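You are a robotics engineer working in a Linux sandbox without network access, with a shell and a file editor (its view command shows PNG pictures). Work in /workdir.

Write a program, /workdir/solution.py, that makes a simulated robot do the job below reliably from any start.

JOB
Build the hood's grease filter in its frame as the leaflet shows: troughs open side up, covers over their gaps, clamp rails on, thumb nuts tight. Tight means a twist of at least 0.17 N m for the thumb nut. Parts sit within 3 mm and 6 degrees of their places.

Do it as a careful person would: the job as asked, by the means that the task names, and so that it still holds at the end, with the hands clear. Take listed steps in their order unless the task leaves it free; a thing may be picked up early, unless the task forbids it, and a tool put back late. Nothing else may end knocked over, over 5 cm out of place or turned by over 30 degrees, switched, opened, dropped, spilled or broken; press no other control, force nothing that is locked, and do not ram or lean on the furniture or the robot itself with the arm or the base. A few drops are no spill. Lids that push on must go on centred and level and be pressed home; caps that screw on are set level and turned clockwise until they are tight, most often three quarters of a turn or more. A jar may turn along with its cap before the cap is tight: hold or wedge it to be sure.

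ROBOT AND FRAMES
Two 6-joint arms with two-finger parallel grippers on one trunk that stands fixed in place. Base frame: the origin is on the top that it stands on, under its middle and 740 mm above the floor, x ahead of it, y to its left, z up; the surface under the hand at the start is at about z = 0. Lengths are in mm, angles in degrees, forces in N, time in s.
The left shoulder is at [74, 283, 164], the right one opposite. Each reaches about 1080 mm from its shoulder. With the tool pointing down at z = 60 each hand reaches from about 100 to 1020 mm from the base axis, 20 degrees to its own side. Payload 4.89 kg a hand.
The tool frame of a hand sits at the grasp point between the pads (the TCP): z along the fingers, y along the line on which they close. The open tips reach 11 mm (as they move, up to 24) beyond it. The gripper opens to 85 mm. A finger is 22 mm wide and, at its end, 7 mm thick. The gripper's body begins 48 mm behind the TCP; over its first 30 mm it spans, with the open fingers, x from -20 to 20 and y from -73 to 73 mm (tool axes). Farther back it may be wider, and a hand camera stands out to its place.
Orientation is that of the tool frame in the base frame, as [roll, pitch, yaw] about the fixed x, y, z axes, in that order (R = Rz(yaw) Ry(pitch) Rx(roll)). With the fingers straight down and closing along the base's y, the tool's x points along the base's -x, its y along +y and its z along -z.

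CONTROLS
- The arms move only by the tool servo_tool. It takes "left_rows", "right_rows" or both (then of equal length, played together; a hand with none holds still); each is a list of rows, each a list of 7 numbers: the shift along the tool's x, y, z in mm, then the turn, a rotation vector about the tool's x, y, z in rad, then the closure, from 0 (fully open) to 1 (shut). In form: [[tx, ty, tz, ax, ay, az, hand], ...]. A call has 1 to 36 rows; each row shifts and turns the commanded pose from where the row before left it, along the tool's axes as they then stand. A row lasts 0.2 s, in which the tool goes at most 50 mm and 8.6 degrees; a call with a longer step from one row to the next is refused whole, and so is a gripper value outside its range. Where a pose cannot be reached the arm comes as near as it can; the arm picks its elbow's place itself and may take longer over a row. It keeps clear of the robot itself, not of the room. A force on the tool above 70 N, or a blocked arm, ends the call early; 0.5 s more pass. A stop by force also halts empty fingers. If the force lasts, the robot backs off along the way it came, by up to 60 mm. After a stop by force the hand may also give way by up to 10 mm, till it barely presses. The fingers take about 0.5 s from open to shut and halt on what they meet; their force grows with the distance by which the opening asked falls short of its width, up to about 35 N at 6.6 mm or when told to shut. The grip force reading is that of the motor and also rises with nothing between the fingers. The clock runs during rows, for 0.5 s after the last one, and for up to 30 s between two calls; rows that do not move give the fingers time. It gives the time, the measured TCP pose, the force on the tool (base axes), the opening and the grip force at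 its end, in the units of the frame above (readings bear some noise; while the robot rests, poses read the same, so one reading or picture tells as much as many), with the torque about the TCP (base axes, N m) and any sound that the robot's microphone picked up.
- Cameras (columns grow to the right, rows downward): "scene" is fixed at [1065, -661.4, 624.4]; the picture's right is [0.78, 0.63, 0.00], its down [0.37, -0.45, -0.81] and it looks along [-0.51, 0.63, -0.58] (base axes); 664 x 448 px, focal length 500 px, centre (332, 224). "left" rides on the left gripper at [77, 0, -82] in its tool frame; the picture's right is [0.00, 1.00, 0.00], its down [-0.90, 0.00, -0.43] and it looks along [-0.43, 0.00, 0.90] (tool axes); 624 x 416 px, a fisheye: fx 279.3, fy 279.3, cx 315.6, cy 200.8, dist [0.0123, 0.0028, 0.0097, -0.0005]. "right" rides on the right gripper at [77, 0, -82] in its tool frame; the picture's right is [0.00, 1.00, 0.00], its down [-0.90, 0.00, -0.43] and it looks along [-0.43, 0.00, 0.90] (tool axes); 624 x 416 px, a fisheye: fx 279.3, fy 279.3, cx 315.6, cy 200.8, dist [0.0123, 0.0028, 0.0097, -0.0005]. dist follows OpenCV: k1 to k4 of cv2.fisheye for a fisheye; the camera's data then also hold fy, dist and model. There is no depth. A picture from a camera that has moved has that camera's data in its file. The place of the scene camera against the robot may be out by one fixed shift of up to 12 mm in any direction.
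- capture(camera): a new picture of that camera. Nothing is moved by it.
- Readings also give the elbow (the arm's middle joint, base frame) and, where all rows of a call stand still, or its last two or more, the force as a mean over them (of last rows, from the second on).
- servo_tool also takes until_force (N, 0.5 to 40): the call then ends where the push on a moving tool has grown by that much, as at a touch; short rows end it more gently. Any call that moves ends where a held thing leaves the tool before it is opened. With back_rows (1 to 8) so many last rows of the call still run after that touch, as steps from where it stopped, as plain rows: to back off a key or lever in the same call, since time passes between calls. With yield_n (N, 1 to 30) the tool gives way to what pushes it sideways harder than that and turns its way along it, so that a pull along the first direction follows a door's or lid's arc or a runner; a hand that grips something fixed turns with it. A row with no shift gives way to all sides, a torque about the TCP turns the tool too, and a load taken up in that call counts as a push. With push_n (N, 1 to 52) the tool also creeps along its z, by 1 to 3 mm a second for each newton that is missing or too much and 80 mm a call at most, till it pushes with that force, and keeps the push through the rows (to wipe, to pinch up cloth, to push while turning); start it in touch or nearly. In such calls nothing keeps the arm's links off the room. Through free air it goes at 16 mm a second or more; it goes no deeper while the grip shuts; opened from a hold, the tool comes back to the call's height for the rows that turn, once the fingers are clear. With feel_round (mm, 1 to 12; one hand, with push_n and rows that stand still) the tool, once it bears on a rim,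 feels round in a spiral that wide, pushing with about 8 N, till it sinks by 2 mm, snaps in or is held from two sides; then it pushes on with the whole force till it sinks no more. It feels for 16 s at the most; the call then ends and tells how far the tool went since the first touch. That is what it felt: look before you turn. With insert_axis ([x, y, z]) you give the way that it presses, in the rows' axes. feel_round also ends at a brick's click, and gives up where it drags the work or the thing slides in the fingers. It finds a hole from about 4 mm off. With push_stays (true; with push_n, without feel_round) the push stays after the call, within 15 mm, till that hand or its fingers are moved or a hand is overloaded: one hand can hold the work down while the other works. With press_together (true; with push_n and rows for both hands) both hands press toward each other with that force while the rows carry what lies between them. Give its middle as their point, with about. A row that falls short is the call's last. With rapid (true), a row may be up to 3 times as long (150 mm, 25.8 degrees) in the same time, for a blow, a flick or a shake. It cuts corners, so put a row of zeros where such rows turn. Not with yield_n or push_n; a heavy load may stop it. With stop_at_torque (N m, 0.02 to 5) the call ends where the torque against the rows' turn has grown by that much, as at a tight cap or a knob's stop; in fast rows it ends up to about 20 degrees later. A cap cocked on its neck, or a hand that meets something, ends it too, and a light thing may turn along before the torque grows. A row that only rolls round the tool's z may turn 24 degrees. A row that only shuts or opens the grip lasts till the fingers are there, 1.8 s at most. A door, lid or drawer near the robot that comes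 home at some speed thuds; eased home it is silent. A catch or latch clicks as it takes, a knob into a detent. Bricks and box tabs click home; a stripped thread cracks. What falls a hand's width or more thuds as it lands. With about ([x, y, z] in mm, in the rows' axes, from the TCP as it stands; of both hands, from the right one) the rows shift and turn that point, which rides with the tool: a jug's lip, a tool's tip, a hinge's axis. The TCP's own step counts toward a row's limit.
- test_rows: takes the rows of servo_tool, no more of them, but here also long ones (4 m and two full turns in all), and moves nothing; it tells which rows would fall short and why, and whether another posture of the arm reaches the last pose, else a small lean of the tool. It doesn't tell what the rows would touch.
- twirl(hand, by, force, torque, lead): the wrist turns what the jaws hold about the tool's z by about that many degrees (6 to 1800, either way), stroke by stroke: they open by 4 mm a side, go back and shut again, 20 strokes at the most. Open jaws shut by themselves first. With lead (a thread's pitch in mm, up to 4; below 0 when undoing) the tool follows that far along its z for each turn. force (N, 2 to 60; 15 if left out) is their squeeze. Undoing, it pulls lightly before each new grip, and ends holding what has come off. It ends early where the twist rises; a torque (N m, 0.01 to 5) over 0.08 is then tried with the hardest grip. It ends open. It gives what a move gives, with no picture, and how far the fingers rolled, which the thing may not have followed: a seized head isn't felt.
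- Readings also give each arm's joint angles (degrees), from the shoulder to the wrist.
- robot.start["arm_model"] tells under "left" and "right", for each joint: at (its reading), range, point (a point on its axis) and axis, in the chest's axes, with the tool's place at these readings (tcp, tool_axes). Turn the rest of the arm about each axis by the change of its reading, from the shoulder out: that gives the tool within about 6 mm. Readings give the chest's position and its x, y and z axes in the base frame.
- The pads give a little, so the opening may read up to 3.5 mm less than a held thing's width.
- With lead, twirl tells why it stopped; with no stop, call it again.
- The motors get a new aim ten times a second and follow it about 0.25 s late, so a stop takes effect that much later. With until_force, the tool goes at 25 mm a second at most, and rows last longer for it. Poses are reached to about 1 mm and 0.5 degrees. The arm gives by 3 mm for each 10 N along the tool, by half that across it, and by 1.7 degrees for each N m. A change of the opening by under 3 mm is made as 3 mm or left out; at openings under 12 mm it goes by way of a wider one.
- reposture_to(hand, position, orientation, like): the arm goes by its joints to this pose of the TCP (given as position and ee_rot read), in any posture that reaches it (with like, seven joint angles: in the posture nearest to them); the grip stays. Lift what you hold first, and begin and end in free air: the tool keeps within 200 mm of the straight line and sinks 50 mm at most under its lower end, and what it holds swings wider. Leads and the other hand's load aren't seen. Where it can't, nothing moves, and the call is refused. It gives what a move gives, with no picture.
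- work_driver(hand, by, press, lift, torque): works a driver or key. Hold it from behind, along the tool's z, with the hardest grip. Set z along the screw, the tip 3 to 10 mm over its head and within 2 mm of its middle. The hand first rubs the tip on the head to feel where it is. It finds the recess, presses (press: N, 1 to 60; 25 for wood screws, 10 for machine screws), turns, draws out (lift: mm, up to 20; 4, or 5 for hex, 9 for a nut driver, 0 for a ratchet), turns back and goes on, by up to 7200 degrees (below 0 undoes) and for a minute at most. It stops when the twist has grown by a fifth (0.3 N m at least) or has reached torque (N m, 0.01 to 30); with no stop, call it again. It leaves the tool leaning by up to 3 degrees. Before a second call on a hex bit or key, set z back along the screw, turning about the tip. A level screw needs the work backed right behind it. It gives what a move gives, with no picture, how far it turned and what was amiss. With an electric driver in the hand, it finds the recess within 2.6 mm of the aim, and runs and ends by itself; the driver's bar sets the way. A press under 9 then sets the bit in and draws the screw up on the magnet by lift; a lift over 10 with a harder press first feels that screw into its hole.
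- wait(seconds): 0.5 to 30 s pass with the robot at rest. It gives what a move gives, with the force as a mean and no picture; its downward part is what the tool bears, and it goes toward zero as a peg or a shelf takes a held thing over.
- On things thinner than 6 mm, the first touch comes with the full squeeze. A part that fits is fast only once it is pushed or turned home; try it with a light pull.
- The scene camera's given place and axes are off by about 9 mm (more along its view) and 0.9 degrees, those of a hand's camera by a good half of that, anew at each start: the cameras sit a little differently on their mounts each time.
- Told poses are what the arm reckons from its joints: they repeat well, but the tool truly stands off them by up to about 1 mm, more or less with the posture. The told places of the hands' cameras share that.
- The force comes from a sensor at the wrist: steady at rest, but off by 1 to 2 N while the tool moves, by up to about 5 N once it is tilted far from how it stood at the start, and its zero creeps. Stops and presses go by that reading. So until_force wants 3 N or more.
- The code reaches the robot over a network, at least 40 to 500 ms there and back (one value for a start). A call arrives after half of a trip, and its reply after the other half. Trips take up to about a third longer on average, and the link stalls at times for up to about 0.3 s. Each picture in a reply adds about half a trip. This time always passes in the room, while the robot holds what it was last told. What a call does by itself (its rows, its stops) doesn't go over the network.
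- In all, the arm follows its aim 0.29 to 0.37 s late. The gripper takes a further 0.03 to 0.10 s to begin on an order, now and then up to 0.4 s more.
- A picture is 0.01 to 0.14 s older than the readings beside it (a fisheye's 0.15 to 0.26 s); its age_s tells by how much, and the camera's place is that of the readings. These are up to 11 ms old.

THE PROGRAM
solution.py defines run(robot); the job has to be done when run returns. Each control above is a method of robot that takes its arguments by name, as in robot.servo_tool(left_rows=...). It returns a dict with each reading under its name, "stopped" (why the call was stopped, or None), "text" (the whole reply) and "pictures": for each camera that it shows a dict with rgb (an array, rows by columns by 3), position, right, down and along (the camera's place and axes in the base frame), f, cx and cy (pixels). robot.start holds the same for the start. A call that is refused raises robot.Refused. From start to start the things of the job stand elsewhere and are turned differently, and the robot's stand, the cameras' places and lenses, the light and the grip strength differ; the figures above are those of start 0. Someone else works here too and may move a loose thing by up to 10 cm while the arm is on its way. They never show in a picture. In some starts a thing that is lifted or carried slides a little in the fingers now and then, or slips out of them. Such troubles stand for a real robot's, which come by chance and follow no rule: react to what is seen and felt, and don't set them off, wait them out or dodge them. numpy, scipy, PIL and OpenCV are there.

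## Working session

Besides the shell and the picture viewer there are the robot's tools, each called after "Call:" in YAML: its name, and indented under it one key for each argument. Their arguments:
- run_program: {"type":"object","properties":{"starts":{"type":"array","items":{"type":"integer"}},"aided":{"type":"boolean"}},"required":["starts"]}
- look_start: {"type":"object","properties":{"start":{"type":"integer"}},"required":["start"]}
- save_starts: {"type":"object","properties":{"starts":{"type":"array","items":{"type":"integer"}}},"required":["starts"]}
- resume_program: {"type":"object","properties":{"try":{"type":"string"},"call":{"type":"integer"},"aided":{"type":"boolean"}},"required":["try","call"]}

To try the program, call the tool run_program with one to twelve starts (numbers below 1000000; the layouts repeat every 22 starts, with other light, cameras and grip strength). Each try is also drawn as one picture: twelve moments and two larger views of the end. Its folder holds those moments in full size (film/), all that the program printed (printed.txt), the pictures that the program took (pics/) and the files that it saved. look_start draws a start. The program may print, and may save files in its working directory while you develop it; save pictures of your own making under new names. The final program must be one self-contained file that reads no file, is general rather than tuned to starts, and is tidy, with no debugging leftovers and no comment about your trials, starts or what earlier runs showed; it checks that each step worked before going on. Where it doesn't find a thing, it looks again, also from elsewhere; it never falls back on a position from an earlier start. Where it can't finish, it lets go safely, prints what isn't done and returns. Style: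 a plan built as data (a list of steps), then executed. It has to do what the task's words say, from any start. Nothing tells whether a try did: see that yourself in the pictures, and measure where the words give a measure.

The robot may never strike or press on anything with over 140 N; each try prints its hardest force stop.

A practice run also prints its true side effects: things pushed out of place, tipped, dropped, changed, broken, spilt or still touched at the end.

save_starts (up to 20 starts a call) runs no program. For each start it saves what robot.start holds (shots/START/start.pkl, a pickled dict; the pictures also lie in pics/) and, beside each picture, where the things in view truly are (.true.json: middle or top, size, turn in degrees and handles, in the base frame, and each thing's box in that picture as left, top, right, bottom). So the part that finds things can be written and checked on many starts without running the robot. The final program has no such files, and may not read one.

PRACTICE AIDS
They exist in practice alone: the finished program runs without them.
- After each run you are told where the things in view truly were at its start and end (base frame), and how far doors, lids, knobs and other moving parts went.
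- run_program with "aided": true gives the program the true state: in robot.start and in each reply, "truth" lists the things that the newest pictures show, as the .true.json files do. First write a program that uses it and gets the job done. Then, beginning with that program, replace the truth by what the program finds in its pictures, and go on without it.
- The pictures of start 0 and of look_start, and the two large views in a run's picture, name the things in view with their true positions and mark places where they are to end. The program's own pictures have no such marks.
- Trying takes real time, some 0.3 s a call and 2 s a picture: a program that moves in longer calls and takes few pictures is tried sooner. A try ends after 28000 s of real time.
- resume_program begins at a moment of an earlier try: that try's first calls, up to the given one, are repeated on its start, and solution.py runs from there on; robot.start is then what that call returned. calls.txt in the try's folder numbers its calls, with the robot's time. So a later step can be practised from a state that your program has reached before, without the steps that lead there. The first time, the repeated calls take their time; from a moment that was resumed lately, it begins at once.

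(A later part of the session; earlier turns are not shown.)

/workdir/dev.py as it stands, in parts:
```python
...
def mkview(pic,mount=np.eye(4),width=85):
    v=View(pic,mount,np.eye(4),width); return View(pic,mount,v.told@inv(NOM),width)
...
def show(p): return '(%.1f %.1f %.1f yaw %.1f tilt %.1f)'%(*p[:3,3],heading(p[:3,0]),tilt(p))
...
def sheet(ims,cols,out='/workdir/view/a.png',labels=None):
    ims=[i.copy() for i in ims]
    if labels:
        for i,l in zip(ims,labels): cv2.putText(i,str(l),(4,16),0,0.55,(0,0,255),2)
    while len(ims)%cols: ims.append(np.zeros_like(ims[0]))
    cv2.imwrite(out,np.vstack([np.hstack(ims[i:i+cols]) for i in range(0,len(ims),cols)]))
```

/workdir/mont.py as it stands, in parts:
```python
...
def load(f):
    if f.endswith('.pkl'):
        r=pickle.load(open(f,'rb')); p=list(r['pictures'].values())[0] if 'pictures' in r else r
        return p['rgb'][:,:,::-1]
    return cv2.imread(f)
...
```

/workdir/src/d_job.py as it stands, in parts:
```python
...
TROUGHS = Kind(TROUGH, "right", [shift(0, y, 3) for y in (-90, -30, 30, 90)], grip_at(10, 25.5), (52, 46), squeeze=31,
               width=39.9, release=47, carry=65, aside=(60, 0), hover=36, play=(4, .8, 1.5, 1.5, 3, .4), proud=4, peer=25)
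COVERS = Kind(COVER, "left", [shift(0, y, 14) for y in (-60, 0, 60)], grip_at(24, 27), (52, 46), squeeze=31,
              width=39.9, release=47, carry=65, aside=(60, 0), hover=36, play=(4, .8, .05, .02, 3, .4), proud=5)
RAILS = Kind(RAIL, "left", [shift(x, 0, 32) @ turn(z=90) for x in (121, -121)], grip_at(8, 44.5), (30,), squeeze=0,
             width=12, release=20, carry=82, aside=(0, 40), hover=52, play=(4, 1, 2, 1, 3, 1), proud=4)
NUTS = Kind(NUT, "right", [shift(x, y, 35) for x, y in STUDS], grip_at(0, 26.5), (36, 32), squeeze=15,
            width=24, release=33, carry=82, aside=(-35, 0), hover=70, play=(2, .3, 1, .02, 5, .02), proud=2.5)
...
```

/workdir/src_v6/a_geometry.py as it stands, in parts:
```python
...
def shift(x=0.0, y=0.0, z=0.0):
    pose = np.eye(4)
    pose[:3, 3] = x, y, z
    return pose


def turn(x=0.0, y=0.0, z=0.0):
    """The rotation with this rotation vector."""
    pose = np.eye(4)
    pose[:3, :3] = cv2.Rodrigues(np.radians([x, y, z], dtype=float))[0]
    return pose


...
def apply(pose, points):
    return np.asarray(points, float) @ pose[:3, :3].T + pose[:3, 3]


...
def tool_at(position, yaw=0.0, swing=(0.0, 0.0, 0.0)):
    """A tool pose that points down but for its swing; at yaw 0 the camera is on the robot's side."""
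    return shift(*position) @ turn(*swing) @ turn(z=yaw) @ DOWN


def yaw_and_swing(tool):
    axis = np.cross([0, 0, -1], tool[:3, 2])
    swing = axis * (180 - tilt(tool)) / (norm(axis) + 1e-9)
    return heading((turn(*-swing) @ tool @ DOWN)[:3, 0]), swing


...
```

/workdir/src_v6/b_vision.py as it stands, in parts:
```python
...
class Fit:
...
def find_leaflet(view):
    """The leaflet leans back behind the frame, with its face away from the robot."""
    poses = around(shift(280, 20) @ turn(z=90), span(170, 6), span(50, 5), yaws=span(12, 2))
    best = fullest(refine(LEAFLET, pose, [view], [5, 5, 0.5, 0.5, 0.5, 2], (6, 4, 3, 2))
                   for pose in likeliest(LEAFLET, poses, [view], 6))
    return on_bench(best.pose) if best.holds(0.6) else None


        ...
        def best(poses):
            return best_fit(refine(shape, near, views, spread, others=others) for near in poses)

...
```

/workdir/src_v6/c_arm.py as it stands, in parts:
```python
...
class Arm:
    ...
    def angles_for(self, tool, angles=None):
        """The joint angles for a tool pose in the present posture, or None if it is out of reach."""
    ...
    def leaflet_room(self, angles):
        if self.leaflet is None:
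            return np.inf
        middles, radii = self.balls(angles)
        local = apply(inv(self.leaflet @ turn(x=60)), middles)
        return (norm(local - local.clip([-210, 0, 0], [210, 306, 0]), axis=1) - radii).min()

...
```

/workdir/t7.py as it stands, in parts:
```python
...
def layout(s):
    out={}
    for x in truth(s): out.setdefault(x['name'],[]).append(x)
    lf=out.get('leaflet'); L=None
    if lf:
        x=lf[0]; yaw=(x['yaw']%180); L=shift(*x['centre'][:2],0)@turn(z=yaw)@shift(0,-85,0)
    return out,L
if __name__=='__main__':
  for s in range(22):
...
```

View /workdir/view/end0.png

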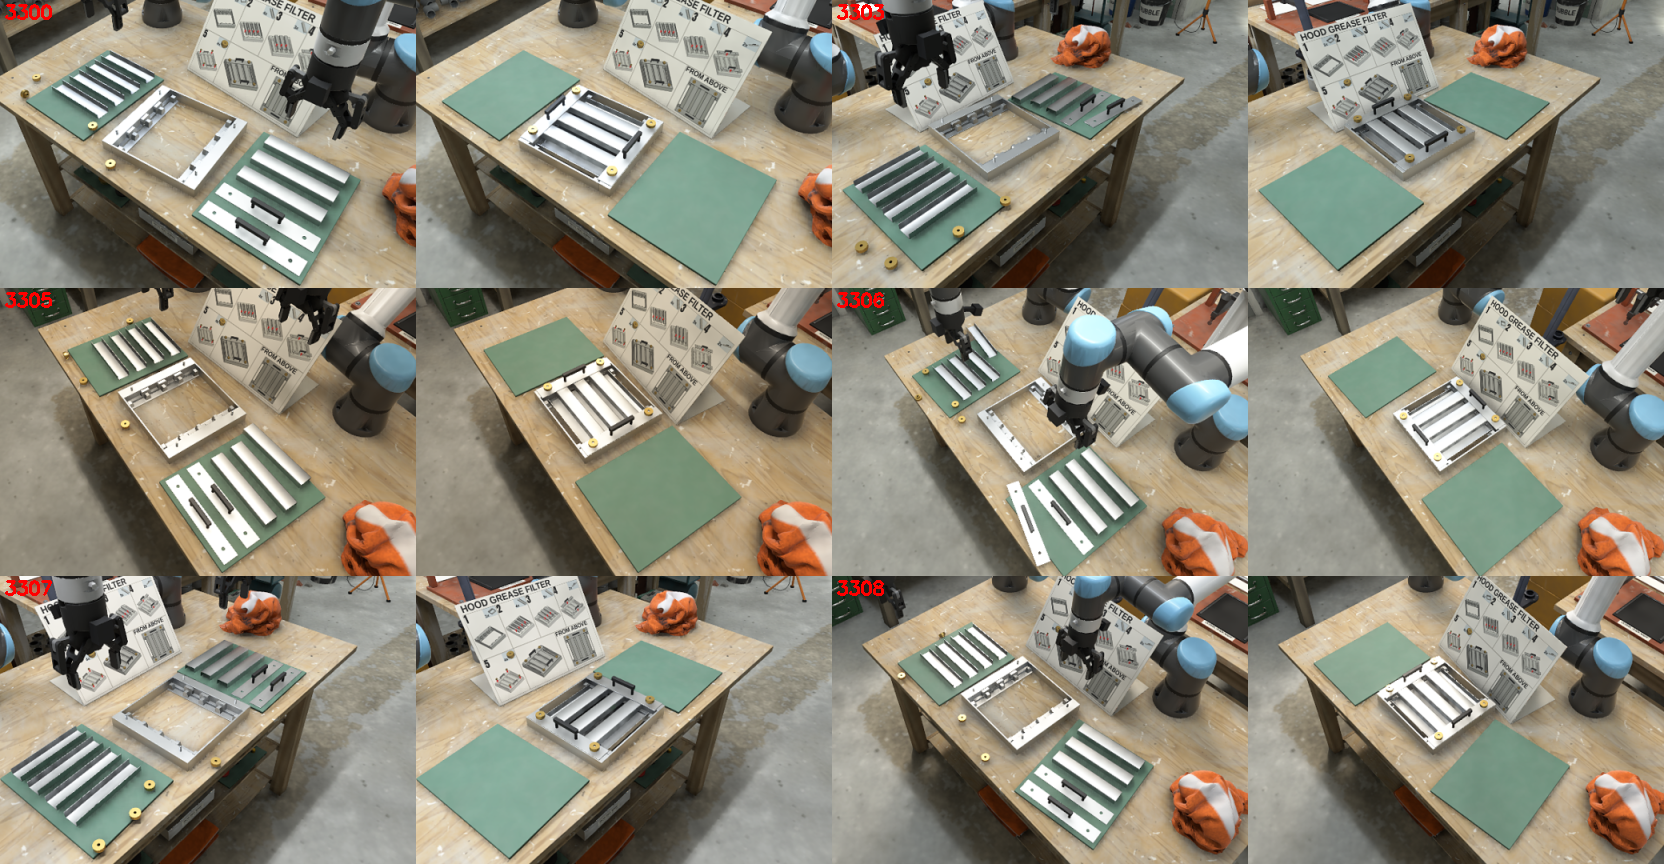

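View /workdir/view/end1.png

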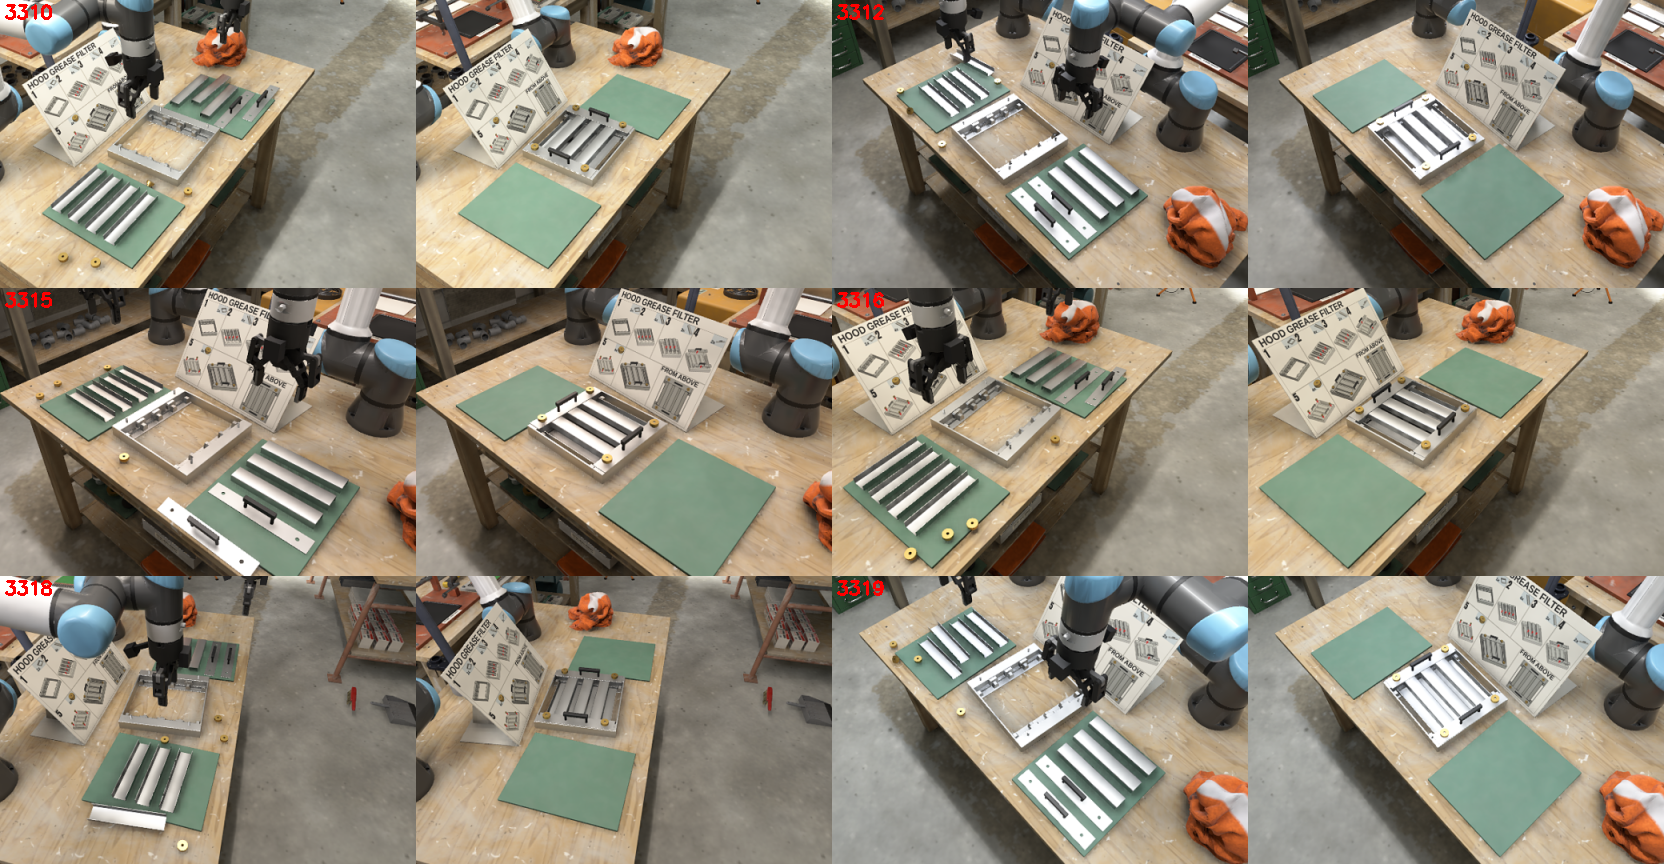

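```bash
cd /workdir && cat > t66.py <<'E'
from t7 import *
import json
sift=cv2.SIFT_create(contrastThreshold=0.02)
for run in sorted(glob.glob('runs/027_*')):
    s=int(run[-4:]); c=json.load(open(run+'/pics/000_scene.json')); fs=sorted(glob.glob(run+'/film/*'))
    a,b=[cv2.resize(cv2.imread(f,0),None,fx=2,fy=2,interpolation=cv2.INTER_CUBIC) for f in (fs[0],fs[-1])]
    k=a.shape[1]/(2*c['cx']); Rm=np.array([c['right'],c['down'],c['along']]).T; eye=np.array(c['position'],float)
    ray=lambda p:np.c_[(p/k-[c['cx'],c['cy']])/c['f'],np.ones(len(p))]@Rm.T
    L=layout(s%22)[1]
    if L is None: print(s,'no leaflet pose'); continue
    Pn=L@turn(x=60)
    (ka,da),(kb,db)=sift.detectAndCompute(a,None),sift.detectAndCompute(b,None)
    m=[x for x,y in cv2.BFMatcher().knnMatch(da,db,k=2) if x.distance<0.7*y.distance]
    pa,pb=np.array([ka[x.queryIdx].pt for x in m]),np.array([kb[x.trainIdx].pt for x in m])
    ra=ray(pa); A_=eye+ra*((Pn[:3,3]-eye)@Pn[:3,2]/(ra@Pn[:3,2]))[:,None]; loc=apply(inv(Pn),A_)
    ok=(abs(loc[:,0])<195)&(loc[:,1]>20)&(loc[:,1]<290)
    A_,rb=A_[ok],ray(pb[ok]); B=eye+rb*((A_[:,2]-eye[2])/rb[:,2])[:,None]
    M,inl=cv2.estimateAffinePartial2D(A_[:,:2].astype(np.float32),B[:,:2].astype(np.float32),ransacReprojThreshold=4)
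    mid=apply(L,[0,85,0])[:2]
    print(s,'matches',int(inl.sum()),'/',ok.sum(),'moved %.0f mm, turned %.1f deg, scale %.2f'%(norm(M[:,:2]@mid+M[:,2]-mid),np.degrees(np.arctan2(M[1,0],M[0,0])),np.hypot(M[0,0],M[1,0])))
E
python3 t66.py
cat > t67.py <<'E'
import cv2,glob,numpy as np,json
ims=[]
for r in sorted(glob.glob('runs/027_*')):
    js=sorted(glob.glob(r+'/pics/*_left.json')); best=None
    for j in js:
        d=json.load(open(j))
        if int(j.split('/')[-1][:3])>60 and abs(d['position'][2]-427)<15 and abs(d['position'][1]-40)<15: best=j;break
    i=cv2.imread(best.replace('.json','.png'))[20:280,150:480]; i=cv2.resize(i,None,fx=1.25,fy=1.25,interpolation=cv2.INTER_CUBIC)
    cv2.putText(i,r[-4:],(4,18),0,0.6,(0,0,255),2); ims.append(i)
cv2.imwrite('view/tr.png',np.vstack([np.hstack(ims[i:i+4]) for i in (0,4,8)]))
E
python3 t67.py
```

```text
3300 no leaflet pose
3303 no leaflet pose
3305 matches 257 / 302 moved 45 mm, turned -9.6 deg, scale 1.00
3306 no leaflet pose
3307 no leaflet pose
3308 matches 149 / 174 moved 41 mm, turned -7.6 deg, scale 1.00
3310 no leaflet pose
3312 no leaflet pose
3315 no leaflet pose
3316 no leaflet pose
3318 no leaflet pose
3319 no leaflet pose
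```

View /workdir/view/tr.png

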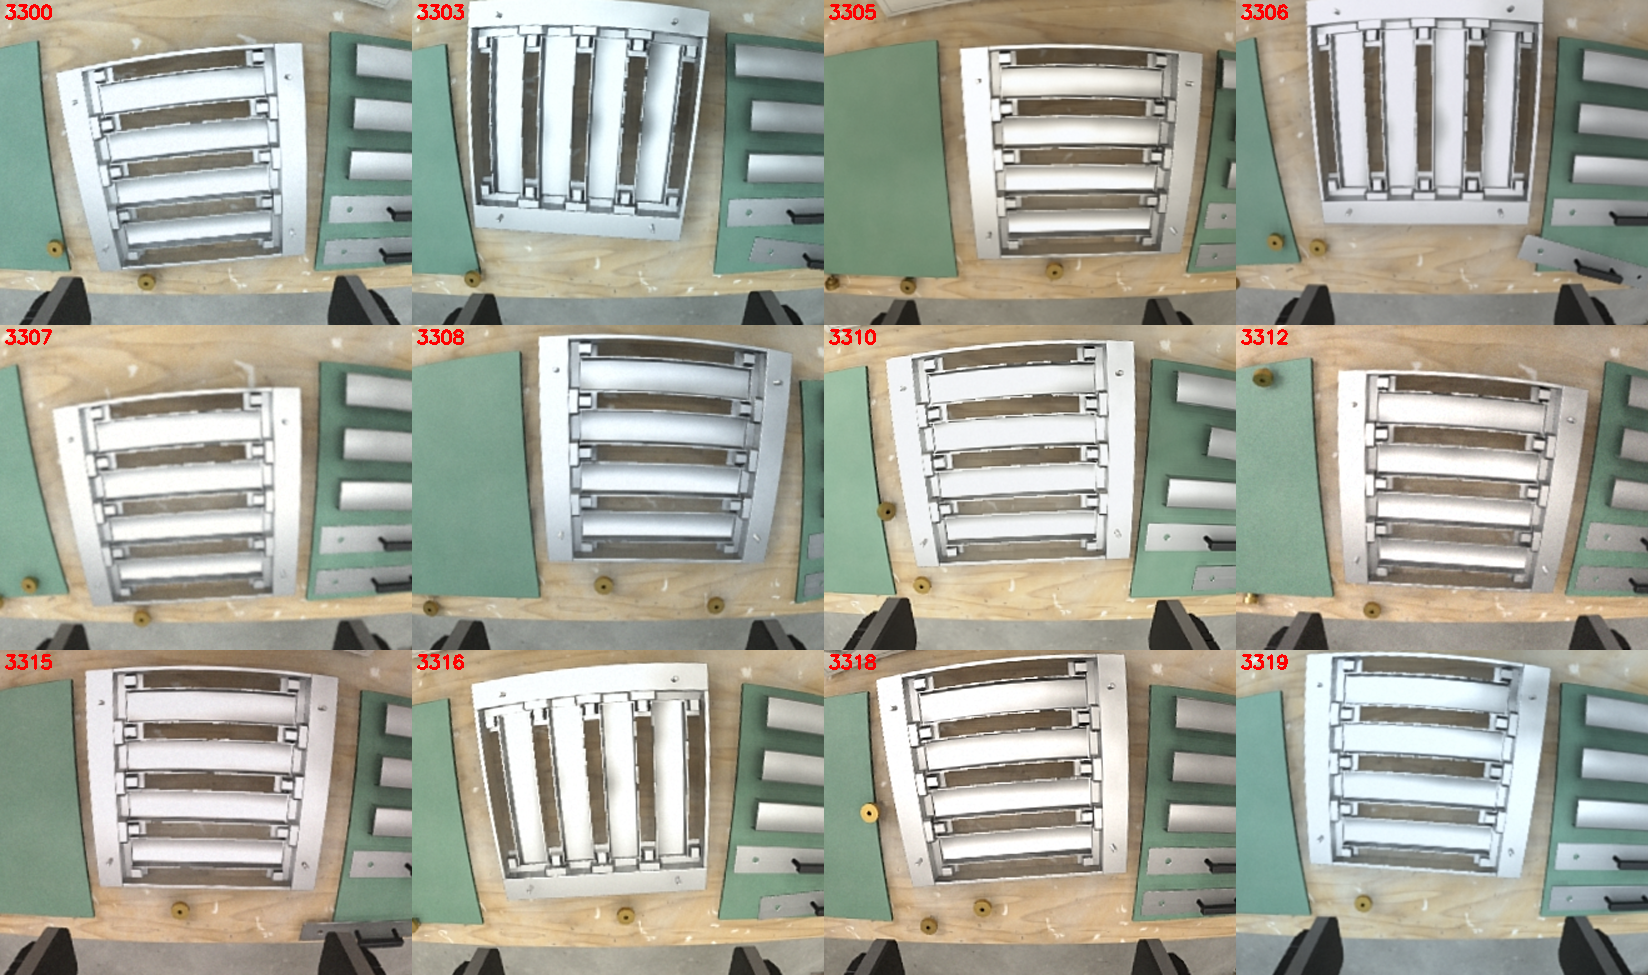

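```bash
cd /workdir && cat runs/027_start3305/pics/003_left.json; cat > t68.py <<'E'
from t7 import *
import json
sift=cv2.SIFT_create(contrastThreshold=0.02)
def pic(j):
    d=json.load(open(j)); d['rgb']=cv2.imread(j.replace('.json','.png'))[:,:,::-1]; return d
def leaflet0(run):
    for j in sorted(glob.glob(run+'/pics/*_left.json'))[1:9]:
        d=pic(j)
        if d['position'][2]>560:
            L=find_leaflet(mkview(d))
            if L is not None: return L
def moves(run):
    c=json.load(open(run+'/pics/000_scene.json')); fs=sorted(glob.glob(run+'/film/*'))
    rd=lambda f:cv2.resize(cv2.imread(f,0),None,fx=2,fy=2,interpolation=cv2.INTER_CUBIC)
    a=rd(fs[0]); k=a.shape[1]/(2*c['cx']); Rm=np.array([c['right'],c['down'],c['along']]).T; eye=np.array(c['position'],float)
    ray=lambda p:np.c_[(p/k-[c['cx'],c['cy']])/c['f'],np.ones(len(p))]@Rm.T
    L=leaflet0(run); Pn=L@turn(x=60); ka,da=sift.detectAndCompute(a,None); out=[]
    for f in fs[1:]:
        kb,db=sift.detectAndCompute(rd(f),None)
        m=[x for x,y in cv2.BFMatcher().knnMatch(da,db,k=2) if x.distance<0.7*y.distance]
        pa,pb=np.array([ka[x.queryIdx].pt for x in m]),np.array([kb[x.trainIdx].pt for x in m])
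        ra=ray(pa); A_=eye+ra*((Pn[:3,3]-eye)@Pn[:3,2]/(ra@Pn[:3,2]))[:,None]; loc=apply(inv(Pn),A_)
        ok=(abs(loc[:,0])<195)&(loc[:,1]>20)&(loc[:,1]<290)
        A_,rb=A_[ok],ray(pb[ok]); B=eye+rb*((A_[:,2]-eye[2])/rb[:,2])[:,None]
        if ok.sum()<12: out.append('?'); continue
        M,inl=cv2.estimateAffinePartial2D(A_[:,:2].astype(np.float32),B[:,:2].astype(np.float32),ransacReprojThreshold=4)
        mid=apply(L,[0,85,0])[:2]; d=M[:,:2]@mid+M[:,2]-mid
        out.append('%s:%.0f/%.0f'%(f.split('_')[-1][:-5],norm(d),np.degrees(np.arctan2(M[1,0],M[0,0]))))
    print(run[-4:],show(L),' '.join(out),d.round())
if __name__=='__main__':
    for run in sorted(glob.glob('runs/'+sys.argv[1]+'_*')): moves(run)
E
python3 t68.py 027
```

```text
3300 (279.5 57.0 0.0 yaw 83.8 tilt 0.0) 52:0/0 92:0/0 135:0/-0 195:0/-0 272:0/0 382:5/-1 534:4/-1 738:4/-1 865:5/-1 1011:4/-1 1130:4/-1 [4. 0.]
3303 (276.2 68.4 0.0 yaw 92.8 tilt 0.0) 49:1/0 89:2/-0 116:2/1 166:1/-0 242:0/0 338:4/-1 477:18/-7 664:19/-7 775:19/-6 909:19/-5 1025:19/-6 [19.  4.]
3305 (277.6 73.2 0.0 yaw 94.7 tilt 0.0) 47:9/-2 87:9/-2 123:9/-2 176:9/-2 249:35/-8 346:35/-8 480:43/-10 657:43/-10 771:43/-10 905:43/-10 1029:44/-9 [42. 10.]
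3306 (273.5 42.2 0.0 yaw 87.8 tilt 0.0) 47:1/0 87:0/0 129:1/0 184:1/0 263:2/0 365:9/-3 505:15/-2 703:16/-2 822:16/-2 965:17/-1 1085:16/-2 [ 12. -10.]
3307 (271.5 77.1 0.0 yaw 91.9 tilt 0.0) 51:1/-0 88:0/0 130:0/-0 184:1/-0 257:0/-0 362:6/-2 502:18/-5 690:21/-4 810:18/-5 947:19/-6 1096:18/-5 [17.  4.]
3308 (275.9 123.8 0.0 yaw 89.1 tilt 0.0) 49:1/0 89:1/0 130:1/0 186:1/0 260:25/-6 361:33/-6 502:41/-8 686:42/-7 804:41/-8 941:41/-8 1071:41/-8 [41. -3.]
3310 (289.9 -21.1 0.0 yaw 90.6 tilt 0.0) 46:1/0 83:0/0 124:0/0 177:0/1 253:0/0 395:0/0 551:1/-1 719:1/0 842:12/3 985:15/3 1099:15/3 [15. -2.]
3312 (280.4 84.6 0.0 yaw 90.8 tilt 0.0) 49:0/-0 85:0/-0 124:0/0 177:1/-0 251:11/-3 390:730/-157 539:25/-6 709:26/-6 830:25/-6 974:25/-6 1121:26/-6 [25.  6.]
3315 (284.8 31.2 0.0 yaw 84.3 tilt 0.0) 49:1/-0 85:0/-0 122:0/-0 172:0/-0 241:0/-0 384:1/-0 530:9/-0 695:9/-0 817:9/-0 958:9/-0 1095:9/-0 [ 3. -9.]
3316 (264.6 -15.6 0.0 yaw 92.4 tilt 0.0) 48:1/0 88:2/-0 115:0/-0 171:0/-0 243:0/0 339:0/0 477:0/0 653:2/-0 766:7/1 895:12/3 1021:17/4 [17. -0.]
3318 (255.2 -10.6 0.0 yaw 90.2 tilt 0.0) 47:0/0 83:0/-0 121:3/0 168:7/1 256:35/7 326:35/7 449:35/7 619:35/7 762:35/7 896:35/7 1022:35/7 [35. -0.]
3319 (269.5 40.6 0.0 yaw 89.0 tilt 0.0) 50:0/0 84:0/0 123:1/0 180:0/-0 255:0/0 353:13/-3 488:14/-3 669:14/-3 783:14/-3 919:13/-3 1068:13/-3 [13. -2.]cat: runs/027_start3305/pics/003_left.json: No such file or directory
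```

```bash
cd /workdir && cat > t69.py <<'E'
from t68 import *
for s in map(int,sys.argv[1:]):
    run=glob.glob('runs/027_start%d'%s)[0]; L=leaflet0(run)
    for a in A.values(): a.leaflet=L
    T={int(l.split()[0]):float(l.split()[1]) for l in open(run+'/calls.txt') if l[0].isdigit()}
    print('==',s,show(L)); worst={'left':0,'right':0}
    for j in sorted(glob.glob(run+'/pics/*.json')):
        n,side=os.path.basename(j)[:-5].split('_')
        if side=='scene': continue
        d=json.load(open(j)); c=shift(*d['position']); c[:3,:3]=Rotation.from_matrix(np.array([d['right'],d['down'],d['along']]).T).as_matrix()
        tool=c@inv(NOM); x=A[side].angles_for(tool)
        if x is None: continue
        room=A[side].leaflet_room(x)
        if room<worst[side]-1:
            worst[side]=room; y,sw=yaw_and_swing(tool)
            print(' ',n,side,'t',T.get(int(n)),tool[:3,3].round(),'yaw %.0f swing %.0f room %.0f'%(y,norm(sw),room))
    out,_=layout(s%22); F=P(out['filter frame'][0],0)
    def q(a,t):
        x=A[a].angles_for(t); return np.nan if x is None else A[a].leaflet_room(x)
    f=lambda a,p,k:'%.0f'%np.nanmax([-999]+[q(a,p@turn(z=an)@k.grip) for an in (0,180)])
    for name,k in (('baffle trough',TROUGHS),('baffle cover',COVERS),('clamp rail',RAILS)):
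        print('  ',name,'pick',[(int(x['centre'][0]),f(k.side,P(x),k)) for x in out[name]],'seats L/R',[((F@se)[:2,3].round().tolist(),f('left',F@se,k),f('right',F@se,k)) for se in k.seats])
    print('   studs',[((F@se)[:2,3].round().tolist(),'%.0f'%q('left',tool_at(apply(F@se,[0,0,26]))),'%.0f'%q('right',tool_at(apply(F@se,[0,0,26])))) for se in NUTS.seats])
E
python3 t69.py 3305 3308 3318 3312
```

```text
== 3305 (277.6 73.2 0.0 yaw 94.7 tilt 0.0)
  144 left t 231.7 [438. 390. 110.] yaw 90 swing 1 room -21
  147 left t 235.7 [438. 390.  54.] yaw 91 swing 1 room -27
  175 left t 270.7 [504. 390.  54.] yaw 90 swing 1 room -29
   baffle trough pick [(571, '89'), (505, '100'), (439, '113'), (373, '74')] seats L/R [([577.0, 107.0], '-14', '53'), ([517.0, 106.0], '3', '74'), ([457.0, 104.0], '20', '95'), ([397.0, 103.0], '38', '84')]
   baffle cover pick [(505, '-26'), (439, '-25'), (366, '-19')] seats L/R [([547.0, 106.0], '-2', '71'), ([487.0, 105.0], '15', '91'), ([427.0, 104.0], '34', '112')]
   clamp rail pick [(637, '-27'), (571, '-27')] seats L/R [([485.0, 226.0], '5', '64'), ([489.0, -16.0], '30', '116')]
   studs [([390.0, 224.0], '26', '91'), ([580.0, 228.0], '-23', '13'), ([394.0, -18.0], '53', '77'), ([584.0, -14.0], '-3', '81')]
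== 3308 (275.9 123.8 0.0 yaw 89.1 tilt 0.0)
  153 left t 281.6 [443. 391. 110.] yaw 99 swing 1 room -10
  155 left t 285.1 [442. 392.  54.] yaw 99 swing 1 room -20
  206 left t 378.6 [507. 403. 112.] yaw 99 swing 1 room -22
  208 left t 380.5 [507. 403.  54.] yaw 99 swing 1 room -33
  230 left t 424.3 [571. 429. 128.] yaw 99 swing 1 room -35
  233 left t 428.5 [570. 429.  72.] yaw 99 swing 1 room -42
  259 left t 480.7 [635. 439. 124.] yaw 99 swing 1 room -43
   baffle trough pick [(571, '146'), (505, '151'), (439, '159'), (373, '127')] seats L/R [([556.0, 94.0], '9', '110'), ([496.0, 95.0], '26', '125'), ([436.0, 97.0], '43', '117'), ([376.0, 98.0], '61', '65')]
   baffle cover pick [(504, '-37'), (439, '-26'), (374, '-15')] seats L/R [([526.0, 95.0], '22', '124'), ([466.0, 96.0], '39', '140'), ([406.0, 97.0], '57', '97')]
   clamp rail pick [(634, '-45'), (569, '-43')] seats L/R [([468.0, 217.0], '28', '104'), ([464.0, -25.0], '54', '161')]
   studs [([373.0, 219.0], '48', '66'), ([563.0, 215.0], '-1', '67'), ([369.0, -23.0], 'nan', '65'), ([559.0, -27.0], '19', '138')]
== 3318 (255.2 -10.6 0.0 yaw 90.2 tilt 0.0)
  325 right t 546.0 [643. -24.  45.] yaw -80 swing 1 room -8
   baffle trough pick [(568, '12'), (502, '14'), (436, '21'), (472, '5')] seats L/R [([546.0, 24.0], '28', '10'), ([486.0, 20.0], '43', '28'), ([426.0, 16.0], '60', '46'), ([366.0, 12.0], '75', '66')]
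   baffle cover pick [(504, '35'), (438, '38'), (372, '42')] seats L/R [([516.0, 22.0], '39', '22'), ([456.0, 18.0], '55', '40'), ([396.0, 14.0], '73', '60')]
   clamp rail pick [(635, '37'), (570, '37')] seats L/R [([448.0, 139.0], '63', '43'), ([464.0, -103.0], '-999', '47')]
   studs [([353.0, 132.0], '68', '68'), ([542.0, 145.0], '37', '3'), ([370.0, -109.0], 'nan', '69'), ([559.0, -96.0], '16', '16')]
== 3312 (280.4 84.6 0.0 yaw 90.8 tilt 0.0)
  175 left t 293.9 [437. 341.  54.] yaw 88 swing 1 room -5
  224 left t 382.3 [505. 363. 132.] yaw -2 swing 1 room -8
  226 left t 384.5 [503. 338.  54.] yaw 87 swing 1 room -17
  251 left t 426.2 [571. 352. 127.] yaw 88 swing 1 room -20
  254 left t 429.8 [570. 352.  72.] yaw 88 swing 1 room -29
  278 left t 475.7 [637. 349. 126.] yaw 87 swing 1 room -33
  280 left t 480.0 [636. 349.  72.] yaw 87 swing 1 room -42
   baffle trough pick [(571, '107'), (505, '113'), (439, '120'), (352, '105')] seats L/R [([592.0, 51.0], '1', '76'), ([532.0, 54.0], '19', '91'), ([472.0, 58.0], '36', '108'), ([412.0, 61.0], '53', '92')]
   baffle cover pick [(504, '-22'), (438, '-10'), (372, '0')] seats L/R [([562.0, 53.0], '13', '89'), ([502.0, 56.0], '32', '105'), ([442.0, 59.0], '48', '123')]
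   clamp rail pick [(635, '-45'), (570, '-33')] seats L/R [([508.0, 177.0], '24', '79'), ([496.0, -65.0], '43', '126')]
   studs [([413.0, 182.0], '44', '99'), ([603.0, 172.0], '-7', '40'), ([401.0, -60.0], 'nan', '85'), ([591.0, -70.0], '7', '99')]
```

```bash
cd /workdir && cat > t70.py <<'E'
from t68 import *
s=3318; run='runs/027_start%d'%s; L=leaflet0(run)
for a in A.values(): a.leaflet=L
T={int(l.split()[0]):float(l.split()[1]) for l in open(run+'/calls.txt') if l[0].isdigit()}
ims=[];lab=[]
for j in sorted(glob.glob(run+'/pics/*.json')):
    n,side=os.path.basename(j)[:-5].split('_')
    if side=='scene' or not 100<T.get(int(n),0)<270: continue
    d=json.load(open(j)); c=shift(*d['position']); c[:3,:3]=Rotation.from_matrix(np.array([d['right'],d['down'],d['along']]).T).as_matrix()
    tool=c@inv(NOM); x=A[side].angles_for(tool); y,sw=yaw_and_swing(tool)
    print(n,side,'t',T.get(int(n)),tool[:3,3].round(),'yaw %.0f swing %s'%(y,sw.round()),'room',None if x is None else round(A[side].leaflet_room(x)), None if x is None else x.round())
sheet([cv2.imread(f) for f in sorted(glob.glob(run+'/film/*'))[1:5]],2)
E
python3 t70.py
```

```text
055 right t 102.5 [547.  -9. 100.] yaw -86 swing [25.  2.  0.] room 18 [ 19.  23. 106. 136.  66. 106.]
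059 right t 109.3 [469.  39. 345.] yaw 0 swing [ 1. -0.  0.] room 70 [36. 15. 73. 88. 90. 36.]
061 right t 110.6 [ 501. -276.  110.] yaw -92 swing [-1.  0.  0.] room 23 [  2.   4. 123. 127.  90.  93.]
064 right t 115.7 [ 502. -276.   52.] yaw -92 swing [1. 0. 0.] room 16 [  1.  11. 126. 137.  90.  93.]
074 right t 129.0 [479.  90.  90.] yaw -86 swing [ 0. -1.  0.] room 39 [ 39.  30.  92. 121.  90. 124.]
076 right t 132.5 [484.  30.  61.] yaw -86 swing [0. 1. 0.] room 34 [ 34.  27. 100. 127.  89. 120.]
083 right t 145.3 [479.  99.  90.] yaw -86 swing [1. 1. 0.] room 37 [ 39.  30.  90. 120.  89. 125.]
085 right t 146.5 [484.  30.  61.] yaw -86 swing [-0.  2.  0.] room 34 [ 34.  27.  99. 125.  89. 120.]
096 right t 161.1 [488. -13. 100.] yaw -86 swing [25.  2.  0.] room 32 [ 21.  17. 115. 140.  66. 108.]
100 right t 167.8 [471.  39. 344.] yaw -0 swing [1. 1. 0.] room 69 [35. 15. 73. 88. 89. 36.]
103 right t 171.1 [ 569. -279.  111.] yaw -92 swing [-0. -1. -0.] room 15 [  1.  12. 113. 126.  90.  92.]
105 right t 177.1 [ 568. -279.   52.] yaw -92 swing [0. 1. 0.] room 12 [  1.  18. 116. 134.  90.  92.]
114 right t 202.3 [419.  85.  91.] yaw -86 swing [0. 1. 0.] room 59 [ 42.  25.  99. 123.  90. 128.]
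116 right t 205.4 [425.  24.  61.] yaw -86 swing [1. 1. 0.] room 54 [ 37.  22. 108. 130.  89. 123.]
127 right t 223.5 [427. -17. 100.] yaw -86 swing [25.  2.  0.] room 49 [ 23.  11. 123. 143.  66. 110.]
131 right t 233.3 [469.  39. 344.] yaw 0 swing [-0.  1.  0.] room 70 [36. 15. 73. 88. 90. 36.]
133 right t 235.7 [ 461. -427.  105.] yaw 4 swing [ 1. -0.  0.] room 5 [-21.  -4. 132. 128.  90. -24.]
135 right t 239.9 [ 472. -427.  130.] yaw 94 swing [1. 0. 0.] room 5 [ -20.   -5.  128.  123.   90. -114.]
138 right t 242.5 [ 461. -434.   50.] yaw 4 swing [9. 0. 0.] room 4 [-27.   3. 135. 134.  82. -31.]
147 right t 258.3 [370. -60.  90.] yaw 94 swing [1. 0. 0.] room 80 [ 33.   8. 123. 130.  90. -61.]
149 right t 259.6 [366.   0.  63.] yaw 94 swing [-1.  1.  0.] room 75 [ 39.  16. 117. 132.  90. -55.]
157 right t 269.8 [362.  45.  99.] yaw 94 swing [-25.  -2.  -0.] room 75 [ 50.  26.  93. 101. 107. -41.]
```

View /workdir/view/a.png

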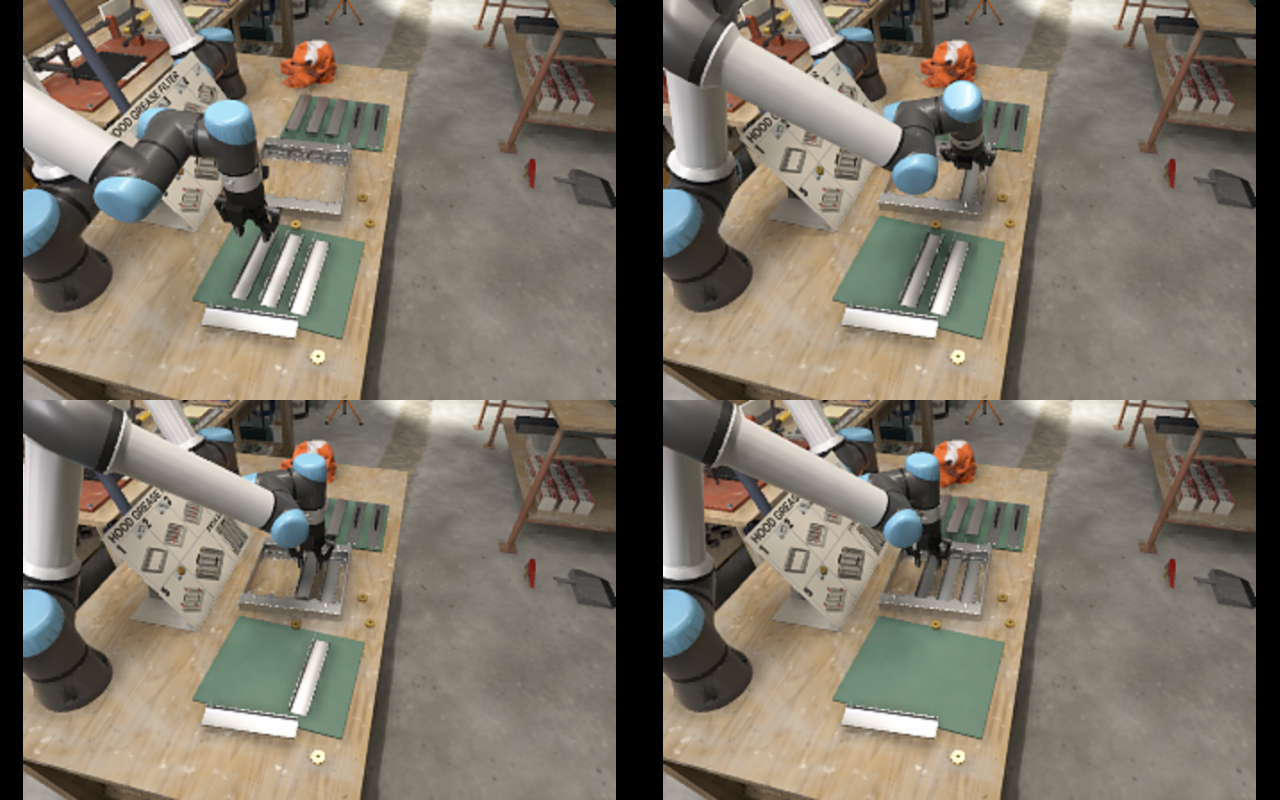

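```bash
cd /workdir && cat > t71.py <<'E'
from t68 import *
s=3305; run='runs/027_start%d'%s
T={int(l.split()[0]):float(l.split()[1]) for l in open(run+'/calls.txt') if l[0].isdigit()}
ims=[];lab=[]
for j in sorted(glob.glob(run+'/pics/*.json')):
    n,side=os.path.basename(j)[:-5].split('_')
    if side=='scene' or not 228<T.get(int(n),0)<470: continue
    d=json.load(open(j)); c=shift(*d['position']); c[:3,:3]=Rotation.from_matrix(np.array([d['right'],d['down'],d['along']]).T).as_matrix()
    tool=c@inv(NOM); y,sw=yaw_and_swing(tool)
    print(n,side,'t',T.get(int(n)),tool[:3,3].round(1),'yaw %.1f swing %s'%(y,sw.round(1)))
E
python3 t71.py
```

```text
144 left t 231.7 [437.5 390.  110.4] yaw 90.1 swing [ 0.4 -0.5  0. ]
147 left t 235.7 [438.3 390.1  54.2] yaw 90.6 swing [-0.   0.8  0. ]
156 left t 249.1 [551.4  23.   91.8] yaw 91.1 swing [ 0.6 -0.   0. ]
158 left t 251.3 [545.8  81.7  63. ] yaw 91.6 swing [0.5 0.3 0. ]
168 left t 262.6 [545.9  80.9 116.4] yaw 91.5 swing [-0.7  0.1  0. ]
170 left t 265.4 [470.   39.6 344.4] yaw -0.0 swing [ 0.5 -0.4  0. ]
172 left t 267.1 [503.4 390.2 109.4] yaw 90.3 swing [ 0.2 -0.6  0. ]
175 left t 270.7 [504.4 390.   54.3] yaw 90.2 swing [-0.1  0.7  0. ]
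183 left t 279.4 [488.7  19.2  93.4] yaw 91.3 swing [-0.2  0.7  0. ]
186 left t 283.4 [486.5  81.   63.3] yaw 90.8 swing [-0.5 -0.5 -0. ]
193 left t 291.3 [489.   10.6  92.3] yaw 91.0 swing [-0.7  0.   0. ]
195 left t 293.0 [486.5  78.8  63. ] yaw 91.2 swing [ 1.8 -0.1  0. ]
203 left t 303.1 [488.9  -1.8  91.5] yaw 91.8 swing [ 1.7 -0.   0. ]
205 left t 305.4 [486.5  78.7  60.6] yaw 91.1 swing [ 5.4 -0.1  0. ]
213 left t 319.6 [488.2  18.4  90.1] yaw 90.7 swing [5.4 0.  0. ]
215 left t 321.9 [486.3  76.9  61.1] yaw 91.3 swing [6.2 0.2 0. ]
220 left t 332.0 [488.2   7.1  89.4] yaw 91.3 swing [ 6.4 -0.   0. ]
222 left t 338.7 [487.4  76.7  60.9] yaw 90.8 swing [6.9 0.  0. ]
228 left t 345.7 [489.   -4.   88.9] yaw 91.1 swing [6.9 0.4 0. ]
230 left t 350.4 [487.   76.7  59.8] yaw 91.0 swing [8.5 0.2 0. ]
237 left t 359.6 [488.2  16.4  88.2] yaw 91.3 swing [8.  0.2 0. ]
239 left t 362.1 [487.2  77.2  59.5] yaw 90.8 swing [ 8.9 -0.   0. ]
254 left t 383.9 [503.9 414.8 259.2] yaw 0.1 swing [-0.5 -0.3 -0. ]
256 left t 387.5 [470.   39.5 344.6] yaw 0.1 swing [-0.5 -0.3 -0. ]
258 left t 390.0 [504.7 390.5 111.5] yaw 89.6 swing [ 0.5 -0.3  0. ]
260 left t 391.4 [503.5 389.   53.7] yaw 90.1 swing [ 0.6 -0.2  0. ]
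266 left t 402.9 [486.1  21.   91.1] yaw 91.3 swing [-0.3  0.6  0. ]
268 left t 405.1 [486.2  80.2  63.1] yaw 91.2 swing [-0.3 -0.6 -0. ]
277 left t 418.8 [486.1  80.  116.5] yaw 91.1 swing [-0.   0.6  0. ]
280 left t 423.3 [469.9  41.4 345. ] yaw -0.1 swing [-0.5 -0.5 -0. ]
282 left t 425.6 [366.1 360.5 111.3] yaw 93.4 swing [0.5 0.4 0. ]
284 left t 427.0 [366.2 361.5  53.7] yaw 93.4 swing [0.5 0.4 0. ]
289 left t 437.8 [428.4  18.9  92.5] yaw 91.6 swing [-0.1  0.6  0. ]
291 left t 439.0 [427.   78.9  64.6] yaw 91.0 swing [-0.8  0.1  0. ]
298 left t 451.5 [425.9  79.4 116.5] yaw 91.4 swing [-0.6  0.4  0. ]
300 left t 453.3 [469.4  39.1 345.3] yaw -0.3 swing [0.6 0.1 0. ]
302 left t 455.7 [570.3 406.7 127.5] yaw 90.4 swing [ 0.2 -0.7  0. ]
304 left t 459.0 [570.3 405.8  72. ] yaw 90.4 swing [-0.1  0.7  0. ]
```

```bash
cd /workdir && cat > t72.py <<'E'
from t68 import *
run='runs/027_start3305'
ns=(158,186,195,215,239,268)
sheet([cv2.imread(run+'/pics/%03d_left.png'%n) for n in ns],2,labels=ns)
E
python3 t72.py; sed -n 184,196p runs/027_start3305/calls.txt
```

```text
184 280.6 s servo_tool
185 282.3 s servo_tool
186 283.4 s servo_tool
187 285.1 s servo_tool
188 285.1 s capture
189 287.3 s servo_tool
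190 287.4 s capture
191 288.5 s servo_tool
192 290.2 s servo_tool
193 291.3 s servo_tool
194 292.9 s servo_tool
195 293.0 s capture
196 295.4 s servo_tool
```

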